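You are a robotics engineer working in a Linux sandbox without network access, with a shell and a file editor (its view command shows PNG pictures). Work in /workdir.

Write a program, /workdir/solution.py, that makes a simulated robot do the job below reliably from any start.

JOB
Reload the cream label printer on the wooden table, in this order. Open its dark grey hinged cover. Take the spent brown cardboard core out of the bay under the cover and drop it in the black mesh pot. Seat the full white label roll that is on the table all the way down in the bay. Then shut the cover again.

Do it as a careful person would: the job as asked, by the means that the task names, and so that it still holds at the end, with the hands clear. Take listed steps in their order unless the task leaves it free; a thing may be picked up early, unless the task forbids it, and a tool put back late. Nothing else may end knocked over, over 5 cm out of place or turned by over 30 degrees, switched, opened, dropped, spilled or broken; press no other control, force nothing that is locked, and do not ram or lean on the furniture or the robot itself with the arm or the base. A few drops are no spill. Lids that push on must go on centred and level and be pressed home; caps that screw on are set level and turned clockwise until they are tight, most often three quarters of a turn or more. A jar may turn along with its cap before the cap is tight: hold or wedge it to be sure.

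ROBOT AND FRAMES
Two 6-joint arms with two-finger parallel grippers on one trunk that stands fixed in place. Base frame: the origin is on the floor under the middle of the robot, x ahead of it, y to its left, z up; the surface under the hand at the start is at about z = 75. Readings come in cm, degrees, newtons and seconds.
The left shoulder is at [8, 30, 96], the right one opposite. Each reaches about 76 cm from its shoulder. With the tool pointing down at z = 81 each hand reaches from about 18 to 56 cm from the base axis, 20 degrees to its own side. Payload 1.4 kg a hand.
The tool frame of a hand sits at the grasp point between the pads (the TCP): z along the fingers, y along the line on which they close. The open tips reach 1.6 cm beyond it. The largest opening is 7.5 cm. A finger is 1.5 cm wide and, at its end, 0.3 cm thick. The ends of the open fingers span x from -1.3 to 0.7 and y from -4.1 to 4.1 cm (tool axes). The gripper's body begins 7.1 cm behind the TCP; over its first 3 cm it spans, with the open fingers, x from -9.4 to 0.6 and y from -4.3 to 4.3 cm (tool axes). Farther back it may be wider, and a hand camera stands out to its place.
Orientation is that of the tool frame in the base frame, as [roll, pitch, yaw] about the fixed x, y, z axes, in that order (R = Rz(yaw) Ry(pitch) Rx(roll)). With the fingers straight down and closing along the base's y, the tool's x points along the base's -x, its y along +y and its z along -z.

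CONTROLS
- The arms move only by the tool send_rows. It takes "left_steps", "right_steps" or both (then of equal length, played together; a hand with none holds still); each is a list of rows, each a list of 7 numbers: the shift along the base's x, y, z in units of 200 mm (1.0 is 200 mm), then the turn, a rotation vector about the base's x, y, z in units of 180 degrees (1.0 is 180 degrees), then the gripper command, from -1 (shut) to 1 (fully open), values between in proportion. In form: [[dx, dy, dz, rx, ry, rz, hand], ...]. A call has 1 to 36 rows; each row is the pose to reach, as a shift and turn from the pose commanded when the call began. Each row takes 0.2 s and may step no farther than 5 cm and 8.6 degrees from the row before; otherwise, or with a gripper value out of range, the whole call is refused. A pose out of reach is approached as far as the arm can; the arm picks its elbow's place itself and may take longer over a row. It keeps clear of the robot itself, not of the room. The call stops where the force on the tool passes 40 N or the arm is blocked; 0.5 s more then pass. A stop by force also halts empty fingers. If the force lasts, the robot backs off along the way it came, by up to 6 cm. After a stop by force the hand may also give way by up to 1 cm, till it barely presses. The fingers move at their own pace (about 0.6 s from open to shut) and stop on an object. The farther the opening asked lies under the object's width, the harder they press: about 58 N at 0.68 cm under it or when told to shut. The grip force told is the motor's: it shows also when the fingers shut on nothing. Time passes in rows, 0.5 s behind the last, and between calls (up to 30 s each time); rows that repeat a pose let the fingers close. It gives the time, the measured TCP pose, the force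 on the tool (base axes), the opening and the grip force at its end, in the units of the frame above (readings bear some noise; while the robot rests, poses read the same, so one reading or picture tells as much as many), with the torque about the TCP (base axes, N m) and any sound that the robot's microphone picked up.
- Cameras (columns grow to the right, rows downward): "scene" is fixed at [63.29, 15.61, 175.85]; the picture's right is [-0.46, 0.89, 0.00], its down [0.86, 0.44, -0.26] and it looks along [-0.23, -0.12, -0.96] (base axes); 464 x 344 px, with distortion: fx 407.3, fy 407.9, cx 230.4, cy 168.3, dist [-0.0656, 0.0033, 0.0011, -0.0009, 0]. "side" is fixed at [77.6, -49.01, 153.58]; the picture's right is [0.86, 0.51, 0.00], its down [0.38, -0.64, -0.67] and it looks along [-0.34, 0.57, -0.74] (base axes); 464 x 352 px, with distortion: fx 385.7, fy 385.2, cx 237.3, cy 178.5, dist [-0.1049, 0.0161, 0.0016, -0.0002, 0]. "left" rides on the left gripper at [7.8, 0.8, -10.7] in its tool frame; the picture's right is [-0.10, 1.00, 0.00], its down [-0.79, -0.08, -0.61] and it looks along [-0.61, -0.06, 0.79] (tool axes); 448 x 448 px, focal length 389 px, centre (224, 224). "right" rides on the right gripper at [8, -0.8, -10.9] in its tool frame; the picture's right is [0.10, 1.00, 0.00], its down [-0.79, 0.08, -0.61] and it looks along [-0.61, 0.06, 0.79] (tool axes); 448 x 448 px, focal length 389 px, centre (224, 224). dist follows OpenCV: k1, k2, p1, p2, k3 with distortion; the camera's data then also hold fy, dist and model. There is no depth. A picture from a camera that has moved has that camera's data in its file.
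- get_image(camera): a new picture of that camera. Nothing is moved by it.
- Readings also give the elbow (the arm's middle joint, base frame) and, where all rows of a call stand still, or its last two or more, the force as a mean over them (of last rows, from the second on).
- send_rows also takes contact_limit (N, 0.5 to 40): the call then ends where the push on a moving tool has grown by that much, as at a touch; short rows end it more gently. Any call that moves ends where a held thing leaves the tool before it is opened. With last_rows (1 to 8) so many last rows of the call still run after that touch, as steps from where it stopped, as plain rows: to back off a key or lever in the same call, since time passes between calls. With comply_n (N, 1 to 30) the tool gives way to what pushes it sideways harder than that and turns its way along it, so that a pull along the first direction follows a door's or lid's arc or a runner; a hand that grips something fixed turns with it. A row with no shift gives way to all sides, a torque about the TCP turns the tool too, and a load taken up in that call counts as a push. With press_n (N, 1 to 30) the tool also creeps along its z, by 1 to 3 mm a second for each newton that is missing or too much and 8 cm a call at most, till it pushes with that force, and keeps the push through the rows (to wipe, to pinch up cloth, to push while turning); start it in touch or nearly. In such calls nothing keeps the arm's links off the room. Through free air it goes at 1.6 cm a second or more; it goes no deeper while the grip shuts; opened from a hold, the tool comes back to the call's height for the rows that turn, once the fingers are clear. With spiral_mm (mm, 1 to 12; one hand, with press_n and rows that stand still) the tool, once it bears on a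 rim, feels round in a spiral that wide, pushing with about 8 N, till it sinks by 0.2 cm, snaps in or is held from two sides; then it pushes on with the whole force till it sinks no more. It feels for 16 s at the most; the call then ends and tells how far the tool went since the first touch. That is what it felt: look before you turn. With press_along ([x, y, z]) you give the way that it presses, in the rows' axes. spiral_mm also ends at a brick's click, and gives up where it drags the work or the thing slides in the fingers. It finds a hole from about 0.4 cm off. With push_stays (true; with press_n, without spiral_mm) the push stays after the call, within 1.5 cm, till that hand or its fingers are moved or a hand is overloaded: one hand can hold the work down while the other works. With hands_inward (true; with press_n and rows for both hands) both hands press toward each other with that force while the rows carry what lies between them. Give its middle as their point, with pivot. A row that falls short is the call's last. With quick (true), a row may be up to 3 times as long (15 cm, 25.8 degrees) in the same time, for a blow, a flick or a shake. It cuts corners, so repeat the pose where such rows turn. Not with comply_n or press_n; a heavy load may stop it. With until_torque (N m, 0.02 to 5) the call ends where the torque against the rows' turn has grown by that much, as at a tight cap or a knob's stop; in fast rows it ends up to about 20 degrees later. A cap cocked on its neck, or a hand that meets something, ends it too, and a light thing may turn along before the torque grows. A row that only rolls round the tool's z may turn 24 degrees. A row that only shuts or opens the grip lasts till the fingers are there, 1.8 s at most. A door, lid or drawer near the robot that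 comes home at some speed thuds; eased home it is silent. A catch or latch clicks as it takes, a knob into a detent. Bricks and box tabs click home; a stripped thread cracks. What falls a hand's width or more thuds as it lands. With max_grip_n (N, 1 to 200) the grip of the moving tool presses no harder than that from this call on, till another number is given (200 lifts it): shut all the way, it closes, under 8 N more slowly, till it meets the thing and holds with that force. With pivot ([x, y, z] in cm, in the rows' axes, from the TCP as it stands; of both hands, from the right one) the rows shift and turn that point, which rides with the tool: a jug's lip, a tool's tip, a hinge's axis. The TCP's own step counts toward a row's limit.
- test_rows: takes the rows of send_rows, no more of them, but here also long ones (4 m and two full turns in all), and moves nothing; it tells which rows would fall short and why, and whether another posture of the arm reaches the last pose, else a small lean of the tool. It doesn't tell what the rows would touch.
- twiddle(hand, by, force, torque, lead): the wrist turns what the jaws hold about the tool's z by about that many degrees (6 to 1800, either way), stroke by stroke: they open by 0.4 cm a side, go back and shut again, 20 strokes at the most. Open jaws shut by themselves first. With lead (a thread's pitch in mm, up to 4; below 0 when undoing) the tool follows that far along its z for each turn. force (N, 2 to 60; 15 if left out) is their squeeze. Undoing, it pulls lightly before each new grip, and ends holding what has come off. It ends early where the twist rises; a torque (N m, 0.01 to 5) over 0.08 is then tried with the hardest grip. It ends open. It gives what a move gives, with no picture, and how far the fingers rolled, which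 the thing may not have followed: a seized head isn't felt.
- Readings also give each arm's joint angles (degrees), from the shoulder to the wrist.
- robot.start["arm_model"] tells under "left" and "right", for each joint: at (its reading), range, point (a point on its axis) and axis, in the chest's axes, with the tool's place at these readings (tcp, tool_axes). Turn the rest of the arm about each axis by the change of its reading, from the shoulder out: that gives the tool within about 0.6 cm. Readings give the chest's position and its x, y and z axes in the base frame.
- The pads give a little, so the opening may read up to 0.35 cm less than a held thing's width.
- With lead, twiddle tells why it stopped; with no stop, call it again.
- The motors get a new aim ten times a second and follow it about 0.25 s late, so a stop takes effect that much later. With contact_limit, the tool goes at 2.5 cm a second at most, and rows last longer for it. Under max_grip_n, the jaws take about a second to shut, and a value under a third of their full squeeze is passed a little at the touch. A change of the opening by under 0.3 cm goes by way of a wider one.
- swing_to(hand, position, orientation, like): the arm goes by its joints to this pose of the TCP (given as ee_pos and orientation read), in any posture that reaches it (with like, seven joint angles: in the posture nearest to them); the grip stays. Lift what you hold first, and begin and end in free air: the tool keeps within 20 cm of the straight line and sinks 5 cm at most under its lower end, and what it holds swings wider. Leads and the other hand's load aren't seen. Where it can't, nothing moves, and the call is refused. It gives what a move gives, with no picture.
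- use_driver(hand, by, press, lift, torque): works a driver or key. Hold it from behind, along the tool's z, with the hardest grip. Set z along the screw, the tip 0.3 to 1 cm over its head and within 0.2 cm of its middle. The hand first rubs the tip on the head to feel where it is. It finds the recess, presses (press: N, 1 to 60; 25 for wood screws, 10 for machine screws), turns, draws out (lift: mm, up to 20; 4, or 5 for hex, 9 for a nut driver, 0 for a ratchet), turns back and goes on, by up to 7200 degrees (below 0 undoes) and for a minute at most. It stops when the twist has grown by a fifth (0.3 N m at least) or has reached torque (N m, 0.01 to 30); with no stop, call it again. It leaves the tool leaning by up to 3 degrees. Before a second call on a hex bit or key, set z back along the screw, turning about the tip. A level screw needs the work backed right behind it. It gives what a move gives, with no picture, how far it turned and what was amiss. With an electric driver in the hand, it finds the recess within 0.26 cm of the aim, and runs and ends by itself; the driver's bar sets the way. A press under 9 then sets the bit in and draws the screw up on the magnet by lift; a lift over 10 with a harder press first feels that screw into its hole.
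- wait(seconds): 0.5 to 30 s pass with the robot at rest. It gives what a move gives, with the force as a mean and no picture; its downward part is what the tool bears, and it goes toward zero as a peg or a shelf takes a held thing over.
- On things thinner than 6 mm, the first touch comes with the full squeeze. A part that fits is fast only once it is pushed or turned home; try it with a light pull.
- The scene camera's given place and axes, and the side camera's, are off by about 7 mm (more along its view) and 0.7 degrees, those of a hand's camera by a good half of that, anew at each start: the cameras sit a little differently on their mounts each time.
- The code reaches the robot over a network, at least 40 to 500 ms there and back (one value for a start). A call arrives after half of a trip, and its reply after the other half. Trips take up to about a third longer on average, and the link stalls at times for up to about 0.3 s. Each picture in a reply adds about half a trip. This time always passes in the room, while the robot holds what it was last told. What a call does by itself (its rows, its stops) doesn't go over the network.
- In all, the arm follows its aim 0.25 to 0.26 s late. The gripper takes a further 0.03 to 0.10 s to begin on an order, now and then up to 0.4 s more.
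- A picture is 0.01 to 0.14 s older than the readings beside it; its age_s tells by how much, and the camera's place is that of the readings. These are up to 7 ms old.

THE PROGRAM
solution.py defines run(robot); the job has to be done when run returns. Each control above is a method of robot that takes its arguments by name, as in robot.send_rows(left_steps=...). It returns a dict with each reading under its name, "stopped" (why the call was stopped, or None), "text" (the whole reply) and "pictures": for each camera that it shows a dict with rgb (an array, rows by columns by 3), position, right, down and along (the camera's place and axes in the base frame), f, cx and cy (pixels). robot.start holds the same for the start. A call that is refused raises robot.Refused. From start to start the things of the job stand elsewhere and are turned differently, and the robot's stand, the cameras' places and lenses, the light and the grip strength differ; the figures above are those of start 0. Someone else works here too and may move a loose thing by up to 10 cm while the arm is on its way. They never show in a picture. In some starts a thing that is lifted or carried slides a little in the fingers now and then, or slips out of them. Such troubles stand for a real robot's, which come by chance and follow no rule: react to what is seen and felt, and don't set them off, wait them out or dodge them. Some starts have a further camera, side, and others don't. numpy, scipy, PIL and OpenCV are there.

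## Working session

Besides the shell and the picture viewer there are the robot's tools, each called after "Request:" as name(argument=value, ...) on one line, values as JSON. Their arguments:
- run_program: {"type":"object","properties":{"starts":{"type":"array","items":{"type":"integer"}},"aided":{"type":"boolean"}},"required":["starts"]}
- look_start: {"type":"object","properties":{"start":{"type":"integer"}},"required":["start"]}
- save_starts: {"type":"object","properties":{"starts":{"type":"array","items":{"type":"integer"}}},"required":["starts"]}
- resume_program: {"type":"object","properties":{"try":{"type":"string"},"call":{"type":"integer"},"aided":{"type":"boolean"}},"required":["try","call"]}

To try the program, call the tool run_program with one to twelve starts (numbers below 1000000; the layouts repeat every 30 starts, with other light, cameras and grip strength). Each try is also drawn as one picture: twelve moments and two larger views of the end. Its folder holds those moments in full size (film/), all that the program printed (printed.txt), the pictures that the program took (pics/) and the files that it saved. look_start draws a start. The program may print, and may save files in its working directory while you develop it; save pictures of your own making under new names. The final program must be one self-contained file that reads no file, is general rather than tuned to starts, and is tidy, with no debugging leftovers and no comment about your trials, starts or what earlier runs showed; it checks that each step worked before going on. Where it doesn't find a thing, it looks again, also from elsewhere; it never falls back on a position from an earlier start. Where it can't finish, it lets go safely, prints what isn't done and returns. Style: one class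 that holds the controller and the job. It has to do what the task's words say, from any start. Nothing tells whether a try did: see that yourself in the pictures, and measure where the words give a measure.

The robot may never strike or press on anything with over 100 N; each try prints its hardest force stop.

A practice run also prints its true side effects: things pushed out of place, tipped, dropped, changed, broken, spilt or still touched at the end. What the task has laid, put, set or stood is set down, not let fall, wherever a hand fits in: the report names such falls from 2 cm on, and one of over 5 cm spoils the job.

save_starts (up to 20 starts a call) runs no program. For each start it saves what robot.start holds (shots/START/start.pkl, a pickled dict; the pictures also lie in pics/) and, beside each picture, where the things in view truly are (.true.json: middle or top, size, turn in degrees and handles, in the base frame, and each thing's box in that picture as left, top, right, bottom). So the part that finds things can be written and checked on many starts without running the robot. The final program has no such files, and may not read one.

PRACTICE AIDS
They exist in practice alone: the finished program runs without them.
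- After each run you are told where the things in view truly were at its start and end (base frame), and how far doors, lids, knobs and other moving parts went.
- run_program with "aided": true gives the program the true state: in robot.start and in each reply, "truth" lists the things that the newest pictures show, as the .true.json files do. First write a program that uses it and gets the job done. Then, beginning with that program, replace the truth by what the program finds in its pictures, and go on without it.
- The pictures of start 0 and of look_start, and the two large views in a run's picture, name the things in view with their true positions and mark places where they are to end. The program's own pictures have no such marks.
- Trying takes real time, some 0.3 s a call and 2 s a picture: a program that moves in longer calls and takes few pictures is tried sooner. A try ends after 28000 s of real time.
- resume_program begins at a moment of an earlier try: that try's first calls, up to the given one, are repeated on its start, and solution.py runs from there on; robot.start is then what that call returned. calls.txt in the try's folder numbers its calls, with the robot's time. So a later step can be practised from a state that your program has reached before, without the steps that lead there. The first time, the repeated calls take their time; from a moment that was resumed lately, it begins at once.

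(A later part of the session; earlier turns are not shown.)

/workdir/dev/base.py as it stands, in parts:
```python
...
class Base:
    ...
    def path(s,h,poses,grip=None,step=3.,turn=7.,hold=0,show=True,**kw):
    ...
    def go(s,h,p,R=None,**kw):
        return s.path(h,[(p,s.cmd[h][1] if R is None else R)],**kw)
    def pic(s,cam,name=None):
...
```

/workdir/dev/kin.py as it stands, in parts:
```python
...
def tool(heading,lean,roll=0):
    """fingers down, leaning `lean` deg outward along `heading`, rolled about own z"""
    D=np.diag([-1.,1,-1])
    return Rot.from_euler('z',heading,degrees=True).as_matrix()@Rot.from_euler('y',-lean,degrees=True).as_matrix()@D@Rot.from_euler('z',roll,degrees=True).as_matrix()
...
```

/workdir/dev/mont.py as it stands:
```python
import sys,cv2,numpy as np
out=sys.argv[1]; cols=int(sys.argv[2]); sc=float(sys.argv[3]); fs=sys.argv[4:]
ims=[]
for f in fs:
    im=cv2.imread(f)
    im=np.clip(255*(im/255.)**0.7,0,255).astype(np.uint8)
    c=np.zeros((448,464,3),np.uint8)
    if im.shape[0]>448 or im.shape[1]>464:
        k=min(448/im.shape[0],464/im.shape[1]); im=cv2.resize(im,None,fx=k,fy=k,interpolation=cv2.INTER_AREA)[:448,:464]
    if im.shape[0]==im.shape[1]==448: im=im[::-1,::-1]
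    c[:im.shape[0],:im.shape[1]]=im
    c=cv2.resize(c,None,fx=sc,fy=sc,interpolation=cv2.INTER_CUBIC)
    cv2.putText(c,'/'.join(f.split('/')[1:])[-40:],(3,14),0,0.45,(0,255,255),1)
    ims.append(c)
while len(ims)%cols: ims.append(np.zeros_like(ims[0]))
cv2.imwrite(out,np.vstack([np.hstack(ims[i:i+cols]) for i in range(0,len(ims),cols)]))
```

Request:
resume_program(try="004_start0", call=19, aided=true)

```text
start 0: the program ran to its end; ended at 35 s after 19 calls; force stops 0; side effects: none; picture: runs/005_start0/film.png
truly, at the start (base frame, cm): label printer lid middle [53.1, 3.0, 85.9], turned to -0.0 degrees (shut 0.0, open 105.0); pen pot middle [41.7, -26.8, 79.9], turned 41.0 degrees; label roll middle [58.2, 28.6, 79.0], turned -86.0 degrees; packing tape roll middle [49.9, 41.1, 81.0], turned -89.0 degrees; print button middle [43.4, 7.2, 85.6], slid to -0.0 (shut 0.0, open 0.3); printer power switch middle [43.4, -1.4, 85.6], turned to 12.0 degrees (shut -12.0, open 12.0); label printer middle [45.2, 3.0, 80.2], turned -90.0 degrees; label printer cord middle [68.3, -9.9, 78.5]; flat adapter box lid middle [83.7, 31.6, 79.8], turned to -0.0 degrees (shut 0.0, open 170.0)
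truly, at the end (base frame, cm): label printer lid middle [60.4, 3.0, 92.5], turned to 95.6 degrees (shut 0.0, open 105.0); spent label core middle [53.2, 3.0, 81.0], turned -90.0 degrees; pen pot middle [41.7, -26.8, 79.9], turned 41.0 degrees; label roll middle [58.2, 28.6, 79.0], turned -86.0 degrees; printer power switch middle [43.4, -1.4, 85.6], turned to 12.0 degrees (shut -12.0, open 12.0); print button middle [43.4, 7.2, 85.6], slid to -0.0 (shut 0.0, open 0.3); label printer middle [45.2, 3.0, 80.2], turned -90.0 degrees; label printer cord middle [68.3, -9.9, 78.5]; label printer plug middle [79.7, -4.9, 77.1], turned -86.0 degrees; gashed adapter box lid middle [83.6, 19.9, 79.8], turned to -0.0 degrees (shut 0.0, open 170.0); gashed adapter box middle [83.6, 19.5, 77.4], turned -92.0 degrees; packing tape roll middle [49.9, 41.1, 81.0], turned -89.0 degrees; flat adapter box lid middle [83.7, 31.6, 79.8], turned to -0.0 degrees (shut 0.0, open 170.0)
truly, parts that move: label printer lid turns from 0 (shut) to 105 (open) degrees: -0 at the start, -0 to 95.6 on the way, 95.6 at the end; print button slides from 0 (shut) to 3 (open) mm: -0 at the start, -0 to -0 on the way, -0 at the end; printer power switch turns from -12 (shut) to 12 (open) degrees: 12 at the start, 12 to 12 on the way, 12 at the end; flat adapter box lid turns from 0 (shut) to 170 (open) degrees: -0 at the start, -0 to -0 on the way, -0 at the end; gashed adapter box lid turns from 0 (shut) to 170 (open) degrees: -0 at the start, -0 to -0 on the way, -0 at the end
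  98.61] err [-0.02  0.2   0.61] [ 0.16 -0.9   0.63] F [-8.0, 6.2, -4.7] open 7.48 0.1 q [35.0, 36.2, 0.0, 61.2, 47.5, 112.6, 28.4] []
95.6
left t 34.7 at [51.89  3.02 92.75] err [-0.11  0.02  0.75] [ 0.09 -1.    0.34] F [-3.1, 2.8, 0.0] open 7.48 0.0 q [32.4, 51.6, 0.0, 42.8, 63.2, 103.7, 30.0] []
{'name': 'label printer lid', 'centre': [60.4, 3.0, 92.5], 'handles': [[62.2, 3.0, 97.8]], 'moves': 'turns', 'axis': [0.0, 1.0, 0.0], 'pivot': [59.7, 3.0, 85.9], 'now': 95.6, 'shut_open': [0.0, 105.0]}
{'name': 'pen pot', 'centre': [41.7, -26.8, 79.9], 'size': [8.0, 8.0, 9.8], 'yaw': 41.0, 'tilt': 0, 'foot_top_z': [75.0, 84.8]}
{'name': 'label roll', 'centre': [58.2, 28.6, 79.0], 'size': [7.3, 7.1, 8.0], 'yaw': -86.0, 'tilt': 0, 'foot_top_z': [75.0, 83.0]}
{'name': 'printer power switch', 'centre': [43.4, -1.4, 85.6], 'moves': 'turns', 'axis': [1.0, 0.0, 0.0], 'pivot': [43.4, -1.3, 85.4], 'now': 12.0, 'shut_open': [-12.0, 12.0]}
{'name': 'print button', 'centre': [43.4, 7.2, 85.6], 'moves': 'slides', 'axis': [0.0, 0.0, -1.0], 'now': -0.0, 'shut_open': [0.0, 0.3]}
{'name': 'label printer', 'centre': [45.2, 3.0, 80.2], 'size': [15.0, 29.5, 10.5], 'yaw': -90.0, 'tilt': 0, 'foot_top_z': [75.0, 85.5]}
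{'name': 'label printer cord', 'centre': [68.3, -9.9, 78.5], 'corners': [[76.5, -5.1, 77.7], [60.0, -2.5, 78.0], [66.1, -16.7, 80.3], [70.0, -17.2, 79.5]], 'top_z': 80.3}
{'name': 'label printer plug', 'centre': [79.7, -4.9, 77.1], 'size': [3.6, 4.0, 4.3], 'yaw': -86.0, 'tilt': 10, 'foot_top_z': [74.6, 79.6]}
{'name': 'packing tape roll', 'centre': [49.9, 41.1, 81.0], 'size': [12.0, 12.0, 4.8], 'yaw': -89.0, 'tilt': 90, 'foot_top_z': [75.0, 87.0]}
{'name': 'gashed adapter box lid', 'centre': [83.6, 19.9, 79.8], 'handles': [[83.8, 25.0, 79.8]], 'moves': 'turns', 'axis': [1.0, -0.04, 0.0], 'pivot': [83.3, 14.0, 79.8], 'now': -0.0, 'shut_open': [0.0, 170.0]}
{'name': 'spent label core', 'centre': [53.2, 3.0, 81.0], 'size': [3.0, 2.9, 8.0], 'yaw': -90.0, 'tilt': 0, 'foot_top_z': [77.0, 85.0]}
{'name': 'gashed adapter box', 'centre': [83.6, 19.5, 77.4], 'size': [11.4, 19.2, 4.8], 'yaw': -92.0, 'tilt': 0, 'foot_top_z': [75.0, 79.7]}
{'name': 'flat adapter box lid', 'centre': [83.7, 31.6, 79.8], 'handles': [[83.9, 36.7, 79.8]], 'moves': 'turns', 'axis': [1.0, -0.04, 0.0], 'pivot': [83.5, 25.7, 79.8], 'now': -0.0, 'shut_open': [0.0, 170.0]}
{'name': 'flat adapter box', 'centre': [83.7, 31.2, 77.4], 'size': [11.4, 19.2, 4.8], 'yaw': -92.0, 'tilt': 0, 'foot_top_z': [75.0, 79.7]}
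```

```bash
cd /workdir; head -c 2200 runs/005_start0/printed.txt; cat runs/005_start0/calls.txt | tr '\n' ';'; python3 dev/mont.py dev/m.png 3 1.2 runs/005_start0/v0[34678]*.png runs/005_start0/v09*.png
```

```text
{'name': 'label printer lid', 'centre': [53.9, 3.0, 89.0], 'handles': [[49.6, 3.0, 92.7]], 'moves': 'turns', 'axis': [0.0, 1.0, 0.0], 'pivot': [59.7, 3.0, 85.9], 'now': 27.7, 'shut_open': [0.0, 105.0]}
left t 23.4 at [42.7   2.85 93.58] err [-0.11 -0.15 -0.06] [-0.12  0.3   0.34] F [3.5, -4.3, 0.2] open 5.1 0.0 q [46.6, 15.0, 0.0, 110.7, 10.3, 126.6, 31.8] []
left t 24.4 at [44.16  2.87 91.11] err [-0.12 -0.13  0.93] [-0.61 -0.91  0.59] F [-0.4, 0.3, 3.9] open 3.61 0.1 q [45.3, 18.9, 0.0, 112.7, 2.4, 126.2, 30.4] []
left t 25.4 at [46.88  3.13 90.07] err [-0.3   0.13  0.66] [-0.34 -0.6   0.71] F [-6.1, 5.0, -0.1] open 1.96 0.1 q [42.3, 23.4, 0.0, 109.0, 0.5, 124.1, 27.9] []
27.7
left t 27.7 at [49.28  3.24 93.95] err [-0.69  0.24 -0.72] [0.94 1.09 0.14] F [-2.2, 0.9, -1.8] open 0.0 0.0 q [40.7, 22.8, 0.0, 102.4, 4.2, 124.3, 23.7] []
43.8
left t 29.9 at [54.36  3.08 98.28] err [-0.67  0.08  0.46] [-0.23 -0.2   0.46] F [-4.8, 3.3, 0.2] open 0.0 0.0 q [37.2, 26.8, 0.0, 90.1, 6.2, 122.8, 19.7] []
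72.2
left t 32.0 at [59.44  3.09 98.91] err [-0.55  0.09  0.7 ] [-0.58 -0.41  0.43] F [-5.0, 2.3, -1.0] open 0.0 0.2 q [33.8, 34.6, 0.0, 79.0, 5.2, 120.6, 16.3] []
95.6
left t 33.4 at [51.98  3.2  98.61] err [-0.02  0.2   0.61] [ 0.16 -0.9   0.63] F [-8.0, 6.2, -4.7] open 7.48 0.1 q [35.0, 36.2, 0.0, 61.2, 47.5, 112.6, 28.4] []
95.6
left t 34.7 at [51.89  3.02 92.75] err [-0.11  0.02  0.75] [ 0.09 -1.    0.34] F [-3.1, 2.8, 0.0] open 7.48 0.0 q [32.4, 51.6, 0.0, 42.8, 63.2, 103.7, 30.0] []
{'name': 'label printer lid', 'centre': [60.4, 3.0, 92.5], 'handles': [[62.2, 3.0, 97.8]], 'moves': 'turns', 'axis': [0.0, 1.0, 0.0], 'pivot': [59.7, 3.0, 85.9], 'now': 95.6, 'shut_open': [0.0, 105.0]}
{'name': 'pen pot', 'centre': [41.7, -26.8, 79.9], 'size': [8.0, 8.0, 9.8], 'yaw': 41.0, 'tilt': 0, 'foot_top_z': [75.0, 84.8]}
{'name': 'label roll', 'centre': [58.2, 28.6, 79.0], 'size': [7.3, 7.1, 8.0], 'yaw': -86.0, 'tilt': 0, 'foot_top_z': [75.0, 83.0]}
{'name': 'printer power switch', 'centre': [43.4, -1.4, 85.6], 'moves': 'turns', 'axis': [1.0, 0.0, 0.0], 'pivot': [43.4, -1.3, 85.4], 'now': 12.0, 'shut_open': [-12.0, 12.0]}
{'name': 'print button', 'centre': [43.4, 7.2, 85.6], 'moves1 1.4 s send_rows;2 2.8 s send_rows;3 5.7 s send_rows;4 8.4 s send_rows;5 10.3 s send_rows;6 10.4 s get_image;7 10.5 s get_image;8 14.5 s send_rows;9 14.5 s get_image;10 14.6 s get_image;11 16.6 s send_rows;12 16.7 s get_image;13 16.8 s get_image;14 18.3 s send_rows;15 18.4 s get_image;16 18.5 s get_image;17 20.3 s send_rows;18 20.3 s get_image;19 21.5 s send_rows;20 21.6 s get_image;21 23.4 s send_rows;22 24.4 s send_rows;23 24.4 s get_image;24 25.4 s send_rows;25 25.4 s get_image;26 27.7 s send_rows;27 27.7 s get_image;28 29.9 s send_rows;29 30.0 s get_image;30 32.0 s send_rows;31 32.0 s get_image;32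 33.4 s send_rows;33 33.5 s get_image;34 34.7 s send_rows;35 34.7 s get_image;36 34.8 s get_image;37 34.9 s get_image;38 35.0 s get_image;
```

View /workdir/dev/m.png

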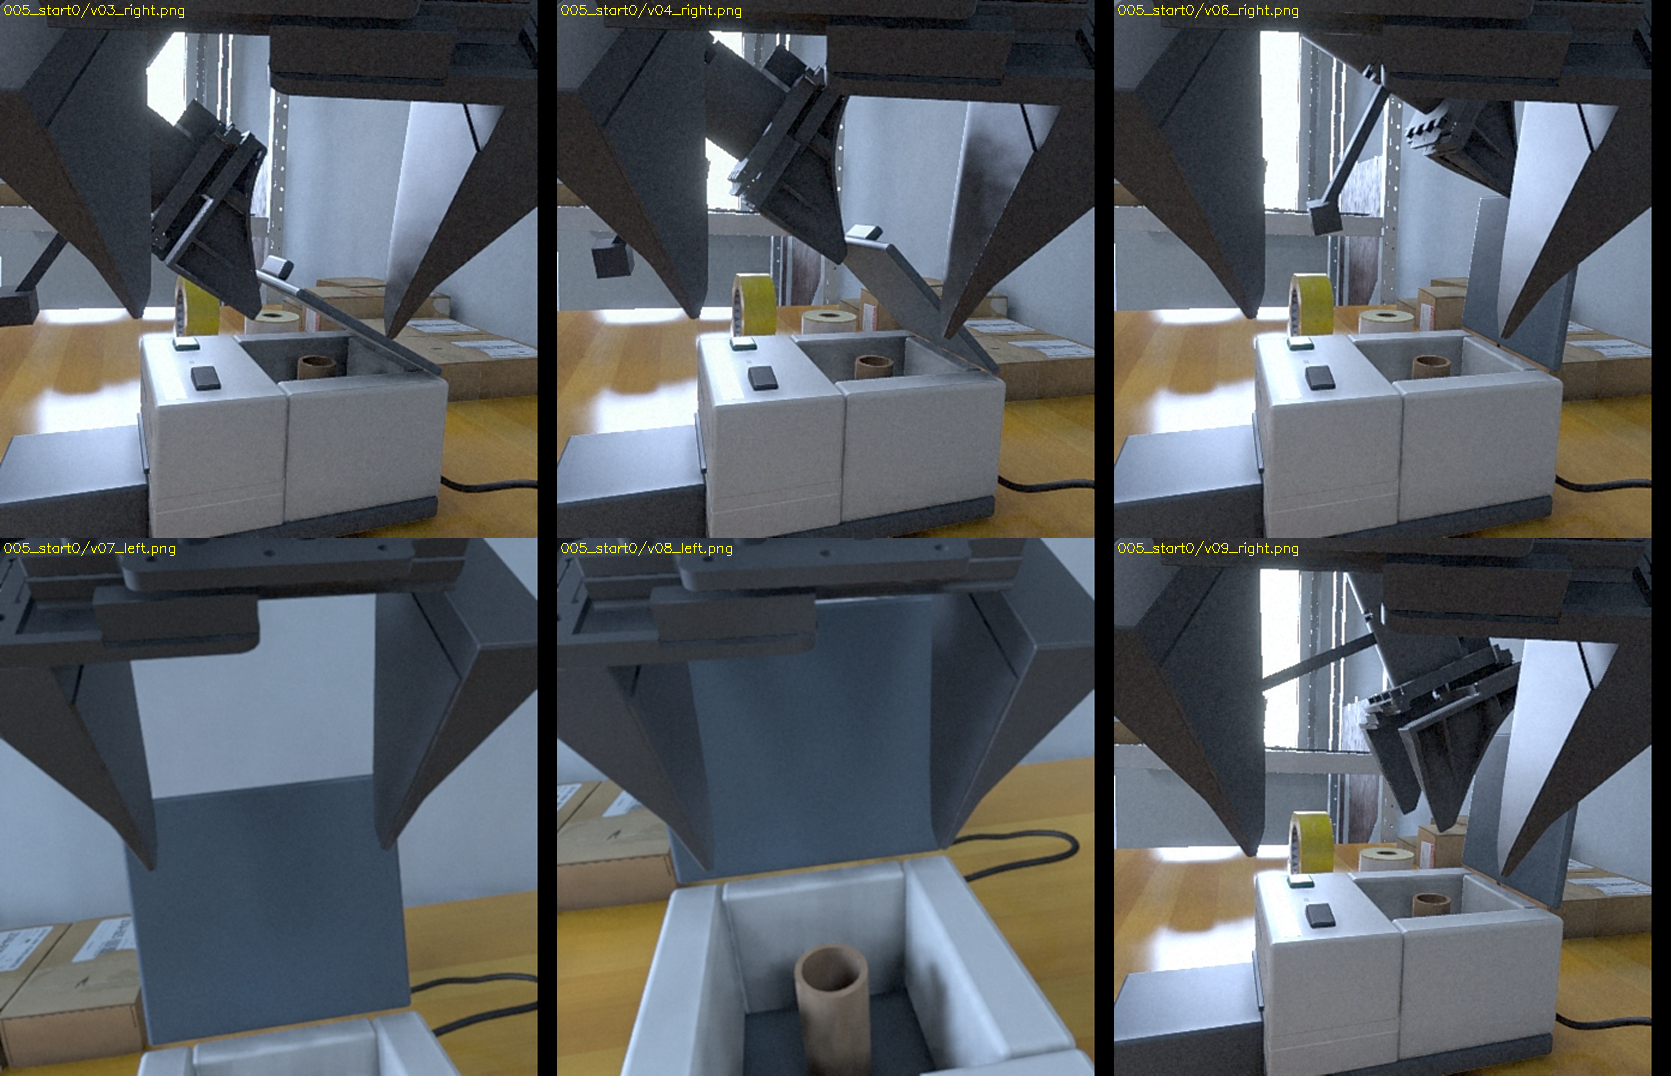

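View /workdir/runs/005_start0/film.png

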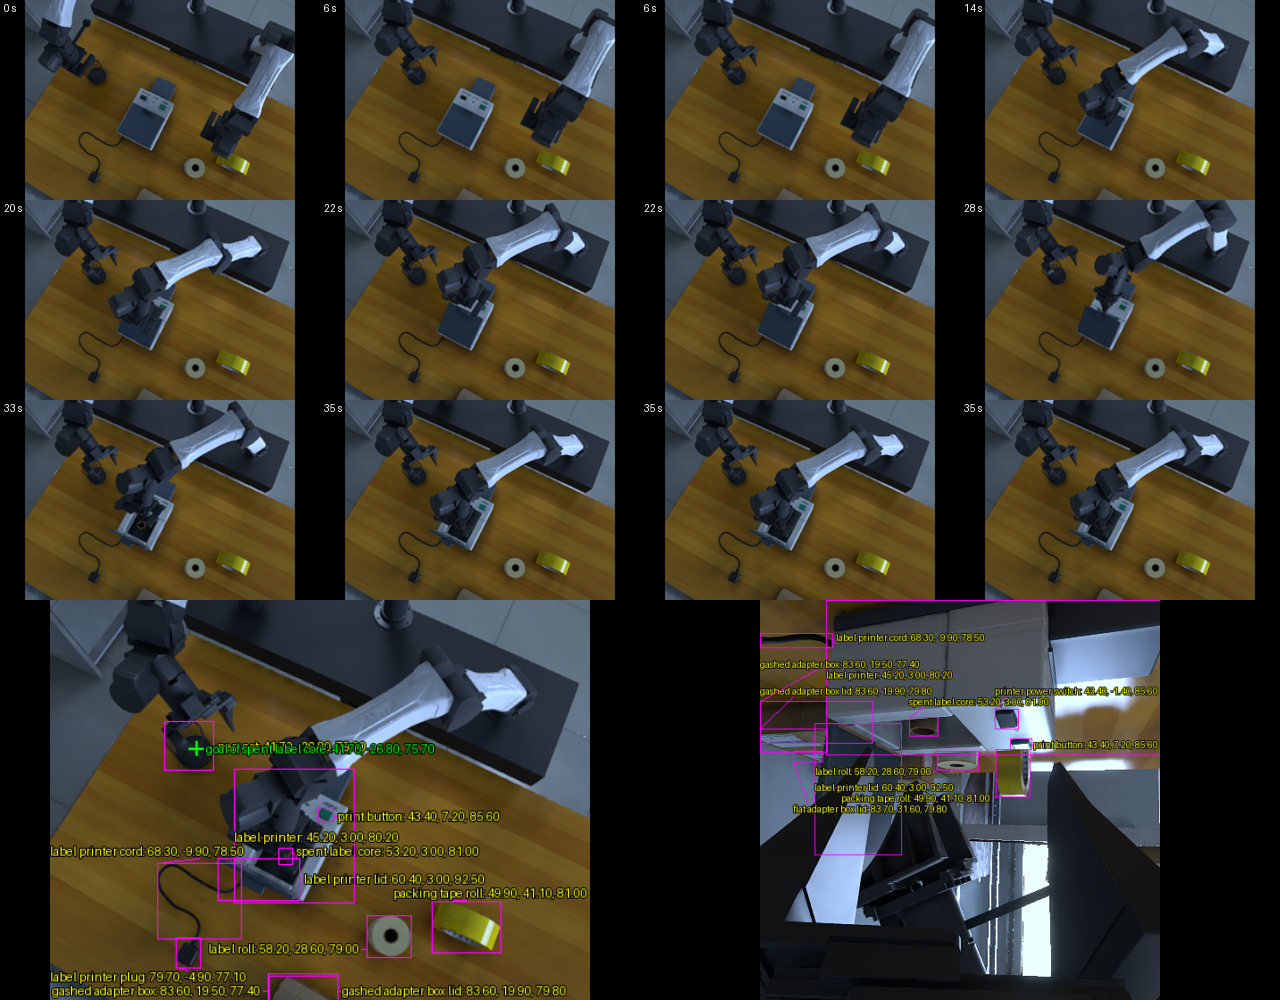

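```bash
cd /workdir; cat > solution.py <<'E'
import sys; sys.path.insert(0,'/workdir/dev')
from base import *
def run(robot):
    b=Base(robot)
    b.pic('scene')
    c=np.array([53.2,3,85.])
    R=tool(0,30)
    b.go('left',c+[-1,0,4],R,grip=.45,max_grip_n=200)
    b.pic('left')
    b.go('left',c+[-.4,0,-1.0],R,step=1,hold=2);b.pic('left');b.pic('right')
    b.go('left',b.cmd['left'][0],grip=-1,hold=6,max_grip_n=20); b.pic('left')
    b.go('left',b.cmd['left'][0]+[0,0,5],step=1);b.pic('left')
    b.go('left',b.cmd['left'][0]+[0,0,6],step=1);b.pic('left');b.pic('right')
    b.go('left',[40,15,100],tool(0,30));b.pic('scene');b.pic('side')
    b.go('right',[44,-8,98],tool(35,20));b.pic('right')
    b.go('right',[50,0,93],tool(35,20));b.pic('right')
    b.go('right',[53,2,92],tool(35,20));b.pic('right')
    for t in b.truth.values(): 
        if 'core' in t['name']: print(t)
E
```

```text
(no output)
```

Request:
resume_program(try="005_start0", call=34, aided=true)

```text
start 0: the program ran to its end; ended at 52 s after 22 calls; force stops 0; side effects: spent label core is still touched; picture: runs/006_start0/film.png
truly, at the start (base frame, cm): label printer lid middle [53.1, 3.0, 85.9], turned to -0.0 degrees (shut 0.0, open 105.0); pen pot middle [41.7, -26.8, 79.9], turned 41.0 degrees; label roll middle [58.2, 28.6, 79.0], turned -86.0 degrees; packing tape roll middle [49.9, 41.1, 81.0], turned -89.0 degrees; print button middle [43.4, 7.2, 85.6], slid to -0.0 (shut 0.0, open 0.3); printer power switch middle [43.4, -1.4, 85.6], turned to 12.0 degrees (shut -12.0, open 12.0); label printer middle [45.2, 3.0, 80.2], turned -90.0 degrees; label printer cord middle [68.3, -9.9, 78.5]; flat adapter box lid middle [83.7, 31.6, 79.8], turned to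 -0.0 degrees (shut 0.0, open 170.0)
truly, at the end (base frame, cm): label printer lid middle [60.4, 3.0, 92.5], turned to 95.6 degrees (shut 0.0, open 105.0); spent label core middle [40.8, 14.8, 96.7], turned -90.0 degrees; pen pot middle [41.7, -26.8, 79.9], turned 41.0 degrees; label roll middle [58.2, 28.6, 79.0], turned -86.0 degrees; printer roll bay top [53.2, 3.0, 77.0], turned -90.0 degrees; printer power switch middle [43.4, -1.4, 85.6], turned to 12.0 degrees (shut -12.0, open 12.0); print button middle [43.4, 7.2, 85.6], slid to -0.0 (shut 0.0, open 0.3); label printer middle [45.2, 3.0, 80.2], turned -90.0 degrees; label printer cord middle [68.3, -9.9, 78.5]; label printer plug middle [79.7, -4.9, 77.1], turned -86.0 degrees; packing tape roll middle [49.9, 41.1, 81.0], turned -89.0 degrees; gashed adapter box lid middle [83.6, 19.9, 79.8], turned to -0.0 degrees (shut 0.0, open 170.0); gashed adapter box middle [83.6, 19.5, 77.4], turned -92.0 degrees
truly, parts that move: label printer lid turns from 0 (shut) to 105 (open) degrees: -0 at the start, -0 to 95.6 on the way, 95.6 at the end; print button slides from 0 (shut) to 3 (open) mm: -0 at the start, -0 to -0 on the way, -0 at the end; printer power switch turns from -12 (shut) to 12 (open) degrees: 12 at the start, 12 to 12 on the way, 12 at the end; flat adapter box lid turns from 0 (shut) to 170 (open) degrees: -0 at the start, -0 to -0 on the way, -0 at the end; gashed adapter box lid turns from 0 (shut) to 170 (open) degrees: -0 at the start, -0 to -0 on the way, -0 at the end
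left t 35.7 at [52.16  3.13 87.69] err [-0.04  0.13 -1.31] [0.44 1.6  0.34] F [7.3, -5.6, -0.6] open 5.46 0.0 q [32.7, 48.9, 0.0, 59.9, 47.1, 105.4, 29.6] []
left t 38.0 at [52.76  2.91 84.35] err [-0.04 -0.09  0.35] [-0.35  0.2   0.4 ] F [-1.1, 0.6, 1.2] open 5.46 0.1 q [32.6, 50.3, 0.0, 65.5, 38.4, 105.4, 29.4] []
left t 41.9 at [52.75  2.94 83.84] err [-0.05 -0.06 -0.16] [-0.17  0.2   0.  ] F [-1.5, 1.0, 0.0] open 2.91 16.8 q [32.6, 50.5, 0.0, 66.2, 37.5, 105.4, 29.1] []
left t 43.5 at [52.46  3.12 87.4 ] err [-0.34  0.12 -1.6 ] [ 0.7   1.6  -0.01] F [-2.3, 2.9, -2.1] open 2.91 17.1 q [32.5, 49.8, 0.0, 58.9, 47.1, 105.3, 29.1] []
left t 45.4 at [52.74  3.04 94.81] err [-0.06  0.04 -0.19] [-0.17  0.2   0.  ] F [-9.4, 5.5, -3.5] open 2.91 16.7 q [32.5, 49.9, 0.0, 42.2, 62.0, 105.3, 29.0] []
left t 47.5 at [40.31 14.96 99.48] err [ 0.31 -0.04 -0.52] [-0.   0.2  0.3] F [3.6, -3.1, 2.0] open 2.91 16.7 q [26.8, 6.3, 0.0, 96.4, 50.3, 103.1, 23.9] []
right t 49.6 at [43.9  -8.04 97.94] err [-0.1  -0.04 -0.06] [ 0.71 -0.36  0.44] F [-8.5, -6.0, -3.4] open 7.5 0.1 q [29.7, 27.9, 0.0, 69.8, 61.7, 87.6, -5.2] []
right t 51.1 at [50.04  0.11 93.15] err [0.04 0.11 0.15] [ 0.65 -0.28  0.34] F [-5.4, -5.5, -1.3] open 7.5 0.1 q [34.2, 62.7, 0.0, 20.0, 76.7, 89.2, -1.0] []
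right t 51.9 at [50.08  0.14 93.23] err [-2.92 -1.86  1.23] [ 0.9  -0.47  0.47] F [-1.0, -1.4, 0.7] open 7.5 0.1 q [34.2, 62.6, 0.0, 19.9, 76.6, 89.1, -1.0] []
{'name': 'spent label core', 'centre': [40.8, 14.8, 96.7], 'size': [3.0, 2.9, 8.0], 'yaw': -90.0, 'tilt': 1, 'foot_top_z': [92.7, 100.7]}
```

```bash
cd /workdir; cat runs/006_start0/calls.txt | tail -22| tr '\n' ';'; ls runs/006_start0/*.png; python3 dev/mont.py dev/m.png 3 1.2 runs/006_start0/v0[3568]*.png runs/006_start0/v1[12]*.png
```

```text
35 34.7 s get_image;36 35.7 s send_rows;37 35.8 s get_image;38 38.0 s send_rows;39 38.0 s get_image;40 38.1 s get_image;41 41.9 s send_rows;42 42.0 s get_image;43 43.5 s send_rows;44 43.6 s get_image;45 45.4 s send_rows;46 45.4 s get_image;47 45.5 s get_image;48 47.5 s send_rows;49 47.5 s get_image;50 47.6 s get_image;51 49.6 s send_rows;52 49.7 s get_image;53 51.1 s send_rows;54 51.1 s get_image;55 51.9 s send_rows;56 51.9 s get_image;runs/006_start0/film.png
runs/006_start0/v01_scene.png
runs/006_start0/v02_left.png
runs/006_start0/v03_left.png
runs/006_start0/v04_right.png
runs/006_start0/v05_left.png
runs/006_start0/v06_left.png
runs/006_start0/v07_left.png
runs/006_start0/v08_right.png
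runs/006_start0/v09_scene.png
runs/006_start0/v10_side.png
runs/006_start0/v11_right.png
runs/006_start0/v12_right.png
runs/006_start0/v13_right.png
```

View /workdir/dev/m.png

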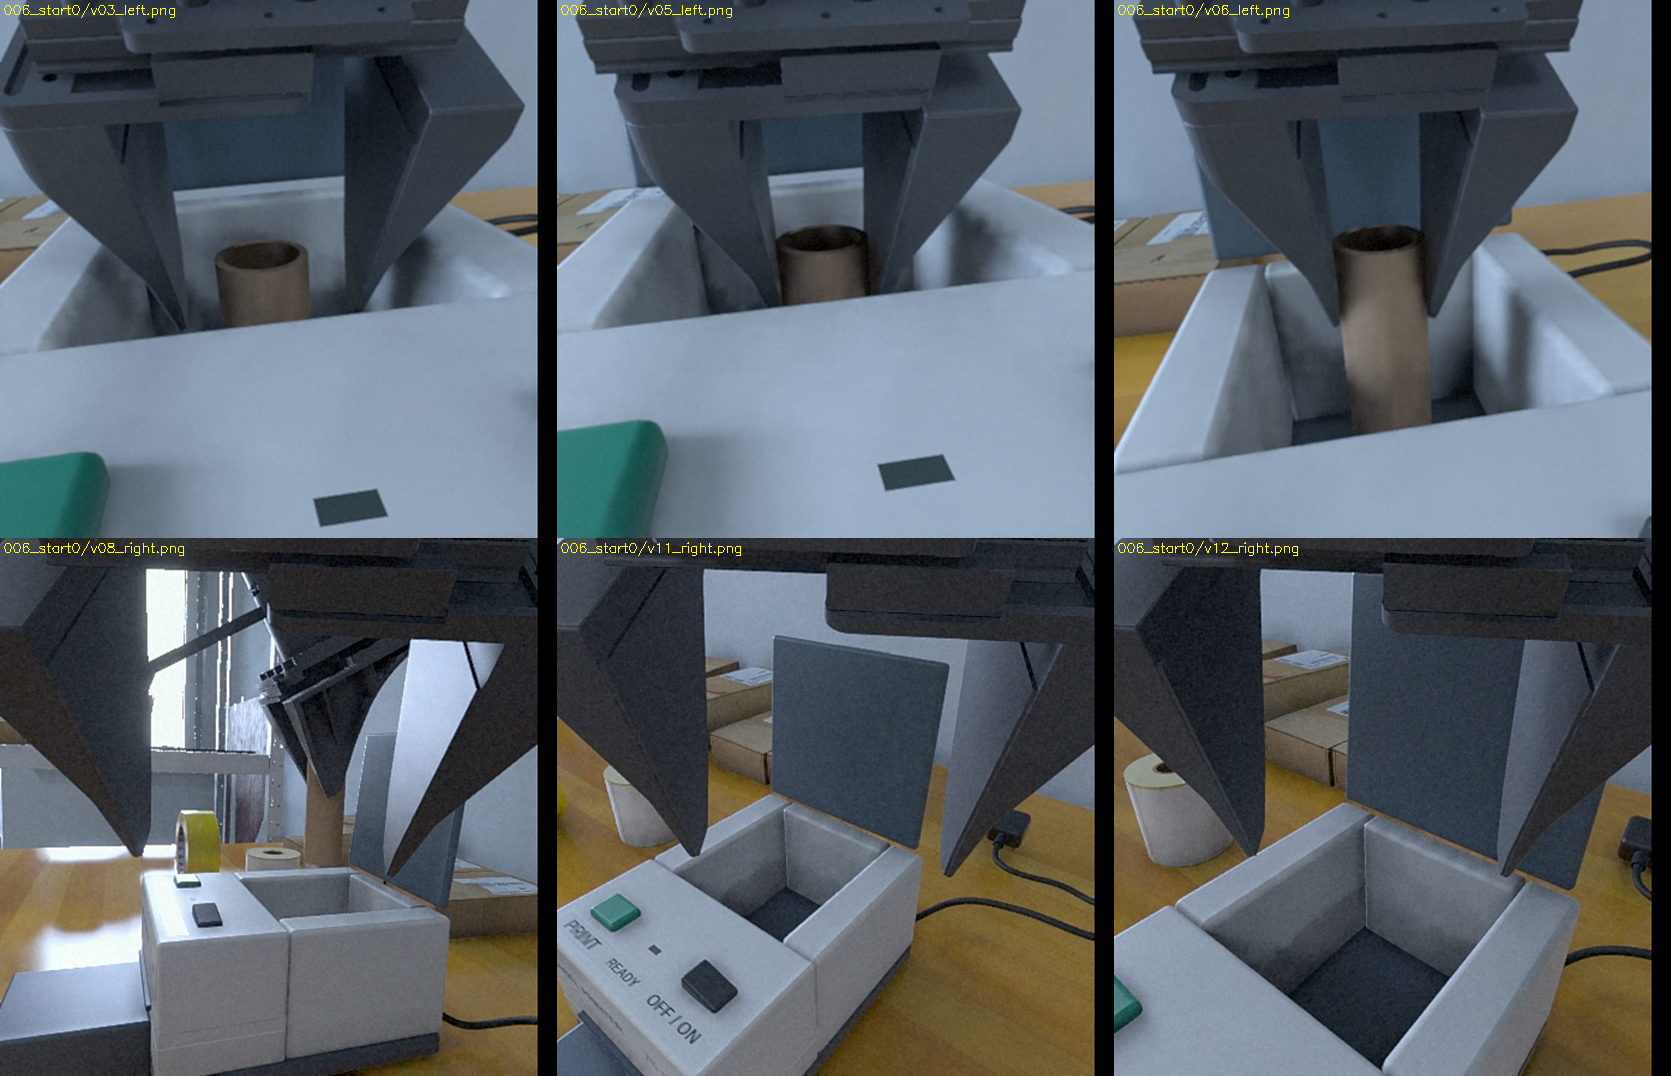

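```bash
cd /workdir; cat > dev/vis.py <<'E'
import numpy as np, cv2, pickle
from scipy.spatial.transform import Rotation as Rot
np.set_printoptions(precision=2,suppress=True,linewidth=170)
def load(f): return pickle.load(open(f,'rb'))
def axes(P): return np.array([P['right'],P['down'],P['along']],float)
def proj(P,X):
    c=(np.asarray(X,float)-P['position'])@axes(P).T
    z=np.maximum(c[...,2],1e-3)
    x=c[...,0]/z;y=c[...,1]/z
    if 'dist' in P:
        k1,k2,p1,p2,k3=P['dist'];r=x*x+y*y;g=1+k1*r+k2*r*r+k3*r**3
        x,y=x*g+2*p1*x*y+p2*(r+2*x*x),y*g+p1*(r+2*y*y)+2*p2*x*y
    return np.stack([P['f']*x+P['cx'],P.get('fy',P['f'])*y+P['cy']],-1)
def ortho(P,z,x0,x1,y0,y1,s):
    xs=np.arange(x1,x0,-1/s);ys=np.arange(y1,y0,-1/s)
    X,Y=np.meshgrid(xs,ys,indexing='ij')
    uv=proj(P,np.stack([X,Y,np.full_like(X,z)],-1)).astype(np.float32)
    return cv2.remap(P['rgb'],uv[...,0],uv[...,1],cv2.INTER_CUBIC)
def bright(im,g=.7): return np.clip(255*(im/255.)**g,0,255).astype(np.uint8)
E
cat > dev/t1.py <<'E'
from vis import *
ims=[]
for f,z in(('003_start0/v02_left',86.0),('003_start0/v03_left',86.0),('006_start0/v11_right',85.5),('006_start0/v12_right',85.5)):
    P=load('../runs/'+f+'.pkl')['pic']
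    s=22
    im=bright(ortho(P,z,37,64,-7,13,s))[...,::-1].copy()
    for x in range(38,64,2):
        cv2.line(im,(0,int((64-x)*s)),(10,int((64-x)*s)),(0,0,255));cv2.putText(im,str(x),(10,int((64-x)*s)+4),0,.4,(0,0,255))
        for y in range(-7,13,2): cv2.circle(im,(int((13-y)*s),int((64-x)*s)),1,(0,0,255),-1)
    for y in range(-7,13,2): cv2.putText(im,str(y-3),(int((13-y)*s)-5,12),0,.4,(0,0,255))
    ims.append(im)
cv2.imwrite('m.png',np.hstack(ims))
E
cd dev; python3 t1.py
```

```text
(no output)
```

View /workdir/dev/m.png

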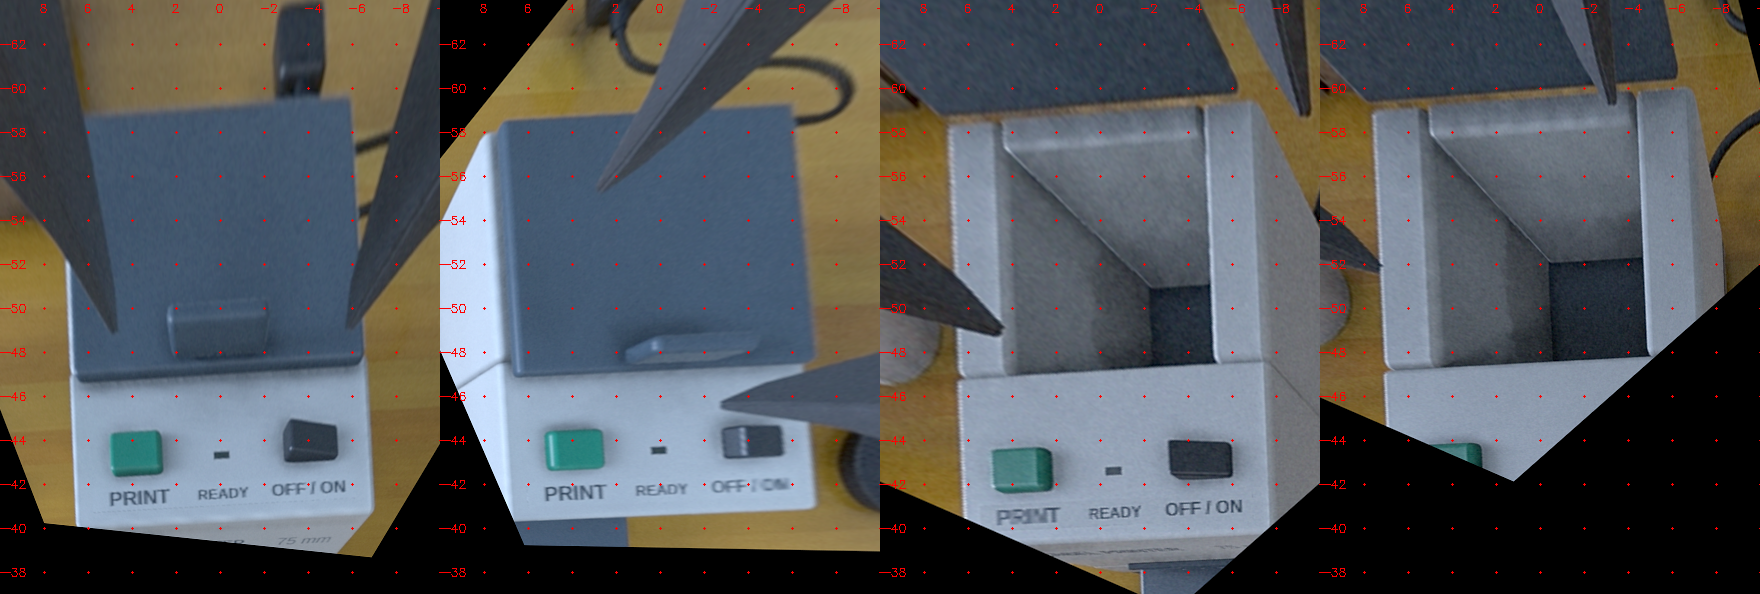

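```bash
cd /workdir; cat > solution.py <<'E'
import sys; sys.path.insert(0,'/workdir/dev')
from base import *
def run(robot):
    b=Base(robot)
    b.go('left',[36,28,97]); b.go('right',[36,-28,97])
    b.go('left',[30,22,92],tool(0,0));b.go('right',[30,-18,92],tool(0,0))
    for g in(1,0,-1):
        b.go('left',b.cmd['left'][0],grip=g,hold=4);b.pic('left')
        b.go('right',b.cmd['right'][0],grip=g,hold=4);b.pic('right')
    # side and front views of the left gripper
    b.go('left',[36,16,96],tool(0,0),grip=1)
    b.go('right',[34,-6,100],tool(90,48),grip=1);b.pic('right')
    b.go('left',[36,16,96],tool(-90,0),grip=1);b.pic('right')
    b.go('left',[36,16,96],tool(0,0),grip=1)
    b.go('right',[32,-20,100],tool(0,20),grip=1)
    c=np.array([58.2,28.6,83.])
    R=tool(0,28)
    b.go('left',c+[-8,0,8],R,hold=1);b.pic('left')
    b.go('left',c+[-3,0,4],R,hold=1);b.pic('left')
    b.go('left',c+[0,0,3],R,hold=1);b.pic('left')
E
```

```text
(no output)
```

Request:
run_program(starts=[0], aided=true)

```text
start 0: the program ran to its end; ended at 36 s after 29 calls; force stops 0; side effects: none; picture: runs/007_start0/film.png
truly, at the start (base frame, cm): label printer lid middle [53.1, 3.0, 85.9], turned to -0.0 degrees (shut 0.0, open 105.0); pen pot middle [41.7, -26.8, 79.9], turned 41.0 degrees; label roll middle [58.2, 28.6, 79.0], turned -86.0 degrees; packing tape roll middle [49.9, 41.1, 81.0], turned -89.0 degrees; print button middle [43.4, 7.2, 85.6], slid to -0.0 (shut 0.0, open 0.3); printer power switch middle [43.4, -1.4, 85.6], turned to 12.0 degrees (shut -12.0, open 12.0); label printer middle [45.2, 3.0, 80.2], turned -90.0 degrees; label printer cord middle [68.3, -9.9, 78.5]; flat adapter box lid middle [83.7, 31.6, 79.8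], turned to -0.0 degrees (shut 0.0, open 170.0)
truly, at the end (base frame, cm): label printer lid middle [53.1, 3.0, 85.9], turned to -0.0 degrees (shut 0.0, open 105.0); pen pot middle [41.7, -26.8, 79.9], turned 41.0 degrees; label roll middle [58.2, 28.6, 79.0], turned -86.0 degrees; packing tape roll middle [49.9, 41.1, 81.0], turned -89.0 degrees; print button middle [43.4, 7.2, 85.6], slid to -0.0 (shut 0.0, open 0.3); printer power switch middle [43.4, -1.4, 85.6], turned to 12.0 degrees (shut -12.0, open 12.0); flat adapter box lid middle [83.7, 31.6, 79.8], turned to -0.0 degrees (shut 0.0, open 170.0); flat adapter box middle [83.7, 31.2, 77.4], turned -92.0 degrees; gashed adapter box lid middle [83.6, 19.9, 79.8], turned to -0.0 degrees (shut 0.0, open 170.0); label printer middle [45.2, 3.0, 80.2], turned -90.0 degrees; gashed adapter box middle [83.6, 19.5, 77.4], turned -92.0 degrees; long box lid middle [84.6, 45.4, 82.9], turned to -0.0 degrees (shut 0.0, open 170.0); long box middle [84.6, 45.7, 78.9], turned -95.0 degrees; small flat box lid middle [76.3, 58.1, 78.4], turned to -0.0 degrees (shut 0.0, open 170.0); label printer plug middle [79.7, -4.9, 77.1], turned -86.0 degrees; label printer cord middle [68.3, -9.9, 78.5]
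truly, parts that move: label printer lid turns from 0 (shut) to 105 (open) degrees: -0 at the start, -0 to -0 on the way, -0 at the end; print button slides from 0 (shut) to 3 (open) mm: -0 at the start, -0 to -0 on the way, -0 at the end; printer power switch turns from -12 (shut) to 12 (open) degrees: 12 at the start, 12 to 12 on the way, 12 at the end; flat adapter box lid turns from 0 (shut) to 170 (open) degrees: -0 at the start, -0 to -0 on the way, -0 at the end; gashed adapter box lid turns from 0 (shut) to 170 (open) degrees: -0 at the start, -0 to -0 on the way, -0 at the end; long box lid turns from 0 (shut) to 170 (open) degrees: -0 at the start, -0 to -0 on the way, -0 at the end; small flat box lid turns from 0 (shut) to 170 (open) degrees: -0 at the start, -0 to -0 on the way, -0 at the end
9.98 22.12 91.91] err [-0.02  0.12 -0.09] [ 0.1  0.2 -0.3] F [3.9, -0.2, 1.4] open 7.5 0.0 q [15.6, 6.8, 0.0, 111.4, 62.0, 90.1, 15.3] []
right t 5.7 at [ 30.21 -18.02  92.07] err [ 0.21 -0.02  0.07] [-0.1  0.2  0.2] F [3.4, 1.3, 0.8] open 7.5 0.1 q [22.8, 10.0, 0.0, 107.3, 62.8, 90.1, 22.6] []
left t 7.2 at [29.96 22.12 91.9 ] err [-0.04  0.12 -0.1 ] [ 0.1  0.2 -0.3] F [3.3, -0.2, 1.8] open 7.5 0.1 q [15.6, 6.8, 0.0, 111.5, 62.0, 90.1, 15.3] []
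right t 8.9 at [ 30.19 -18.02  92.07] err [ 0.19 -0.02  0.07] [-0.1  0.2  0.2] F [3.2, 0.4, 0.9] open 7.5 0.1 q [22.8, 10.0, 0.0, 107.4, 62.9, 90.0, 22.6] []
left t 10.8 at [29.94 22.11 91.9 ] err [-0.06  0.11 -0.1 ] [ 0.1  0.3 -0.3] F [1.2, 0.5, 0.8] open 3.81 0.0 q [15.6, 6.8, 0.0, 111.5, 62.0, 90.0, 15.4] []
right t 12.6 at [ 30.13 -18.02  92.06] err [ 0.13 -0.02  0.06] [-0.2  0.4  0.3] F [-0.4, -0.3, 0.5] open 3.81 0.1 q [22.8, 10.0, 0.0, 107.4, 63.0, 90.0, 22.6] []
left t 14.5 at [29.93 22.08 91.9 ] err [-0.07  0.08 -0.1 ] [ 0.   0.3 -0.2] F [1.7, -0.1, -0.4] open 0.0 44.7 q [15.6, 6.7, 0.0, 111.5, 62.0, 90.0, 15.4] []
right t 16.3 at [ 30.18 -18.    92.06] err [0.18 0.   0.06] [-0.1  0.3  0. ] F [2.1, 1.5, 0.0] open 0.0 44.6 q [22.8, 10.0, 0.0, 107.4, 62.9, 90.0, 22.7] []
left t 17.8 at [35.88 16.03 96.07] err [-0.12  0.03  0.07] [-0.2 -0.3 -0.2] F [-7.1, 3.5, -3.2] open 7.48 0.1 q [22.1, 21.4, 0.0, 83.3, 74.9, 89.9, 21.9] []
right t 21.3 at [ 33.9   -6.1  100.02] err [-0.1  -0.1   0.02] [-0.1  0.  -0.2] F [-3.3, 0.4, -2.1] open 7.5 0.1 q [27.5, 1.8, 0.0, 105.1, 45.9, 49.0, -51.9] []
left t 24.6 at [36.09 16.05 95.78] err [ 0.09  0.05 -0.22] [0.1 0.4 0.4] F [4.2, -2.9, 1.7] open 7.48 0.1 q [31.3, 18.1, 0.0, 88.6, 73.6, 89.8, -58.3] []
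left t 27.9 at [36.03 15.94 95.78] err [ 0.03 -0.06 -0.22] [ 0.2  0.4 -0.6] F [8.4, -3.3, 1.4] open 7.48 0.1 q [22.3, 22.6, 0.0, 82.5, 75.3, 90.1, 21.7] []
right t 31.3 at [ 31.68 -19.97 100.  ] err [-0.32  0.03  0.  ] [0.19 0.2  0.77] F [-2.7, -0.7, -2.5] open 7.5 0.0 q [22.4, -7.3, 0.0, 106.6, 62.2, 97.0, 20.5] []
left t 33.4 at [50.36 28.56 91.7 ] err [ 0.16 -0.04  0.7 ] [ 0.09 -0.9   0.45] F [-0.3, -1.3, 2.1] open 7.48 0.1 q [2.2, 22.3, 0.0, 94.2, 34.6, 91.3, 2.2] []
left t 34.9 at [54.79 28.43 87.12] err [-0.41 -0.17  0.12] [0.09 0.1  0.25] F [-5.2, 0.1, 0.1] open 7.48 0.1 q [2.1, 35.3, 0.0, 84.9, 31.9, 91.2, 2.0] []
left t 36.1 at [58.09 28.69 86.39] err [-0.11  0.09  0.39] [ 0.09 -0.7   0.35] F [-7.1, -1.0, -0.1] open 7.48 0.1 q [1.6, 42.7, 0.0, 74.4, 34.2, 91.0, 1.6] []
```

```bash
cd /workdir; cat runs/007_start0/calls.txt | tail -4| tr '\n' ';'; python3 dev/mont.py dev/m.png 3 1.3 runs/007_start0/v0[1278]*.png runs/007_start0/v09*.png runs/007_start0/v11*.png
```

```text
26 34.9 s send_rows;27 35.0 s get_image;28 36.1 s send_rows;29 36.2 s get_image;
```

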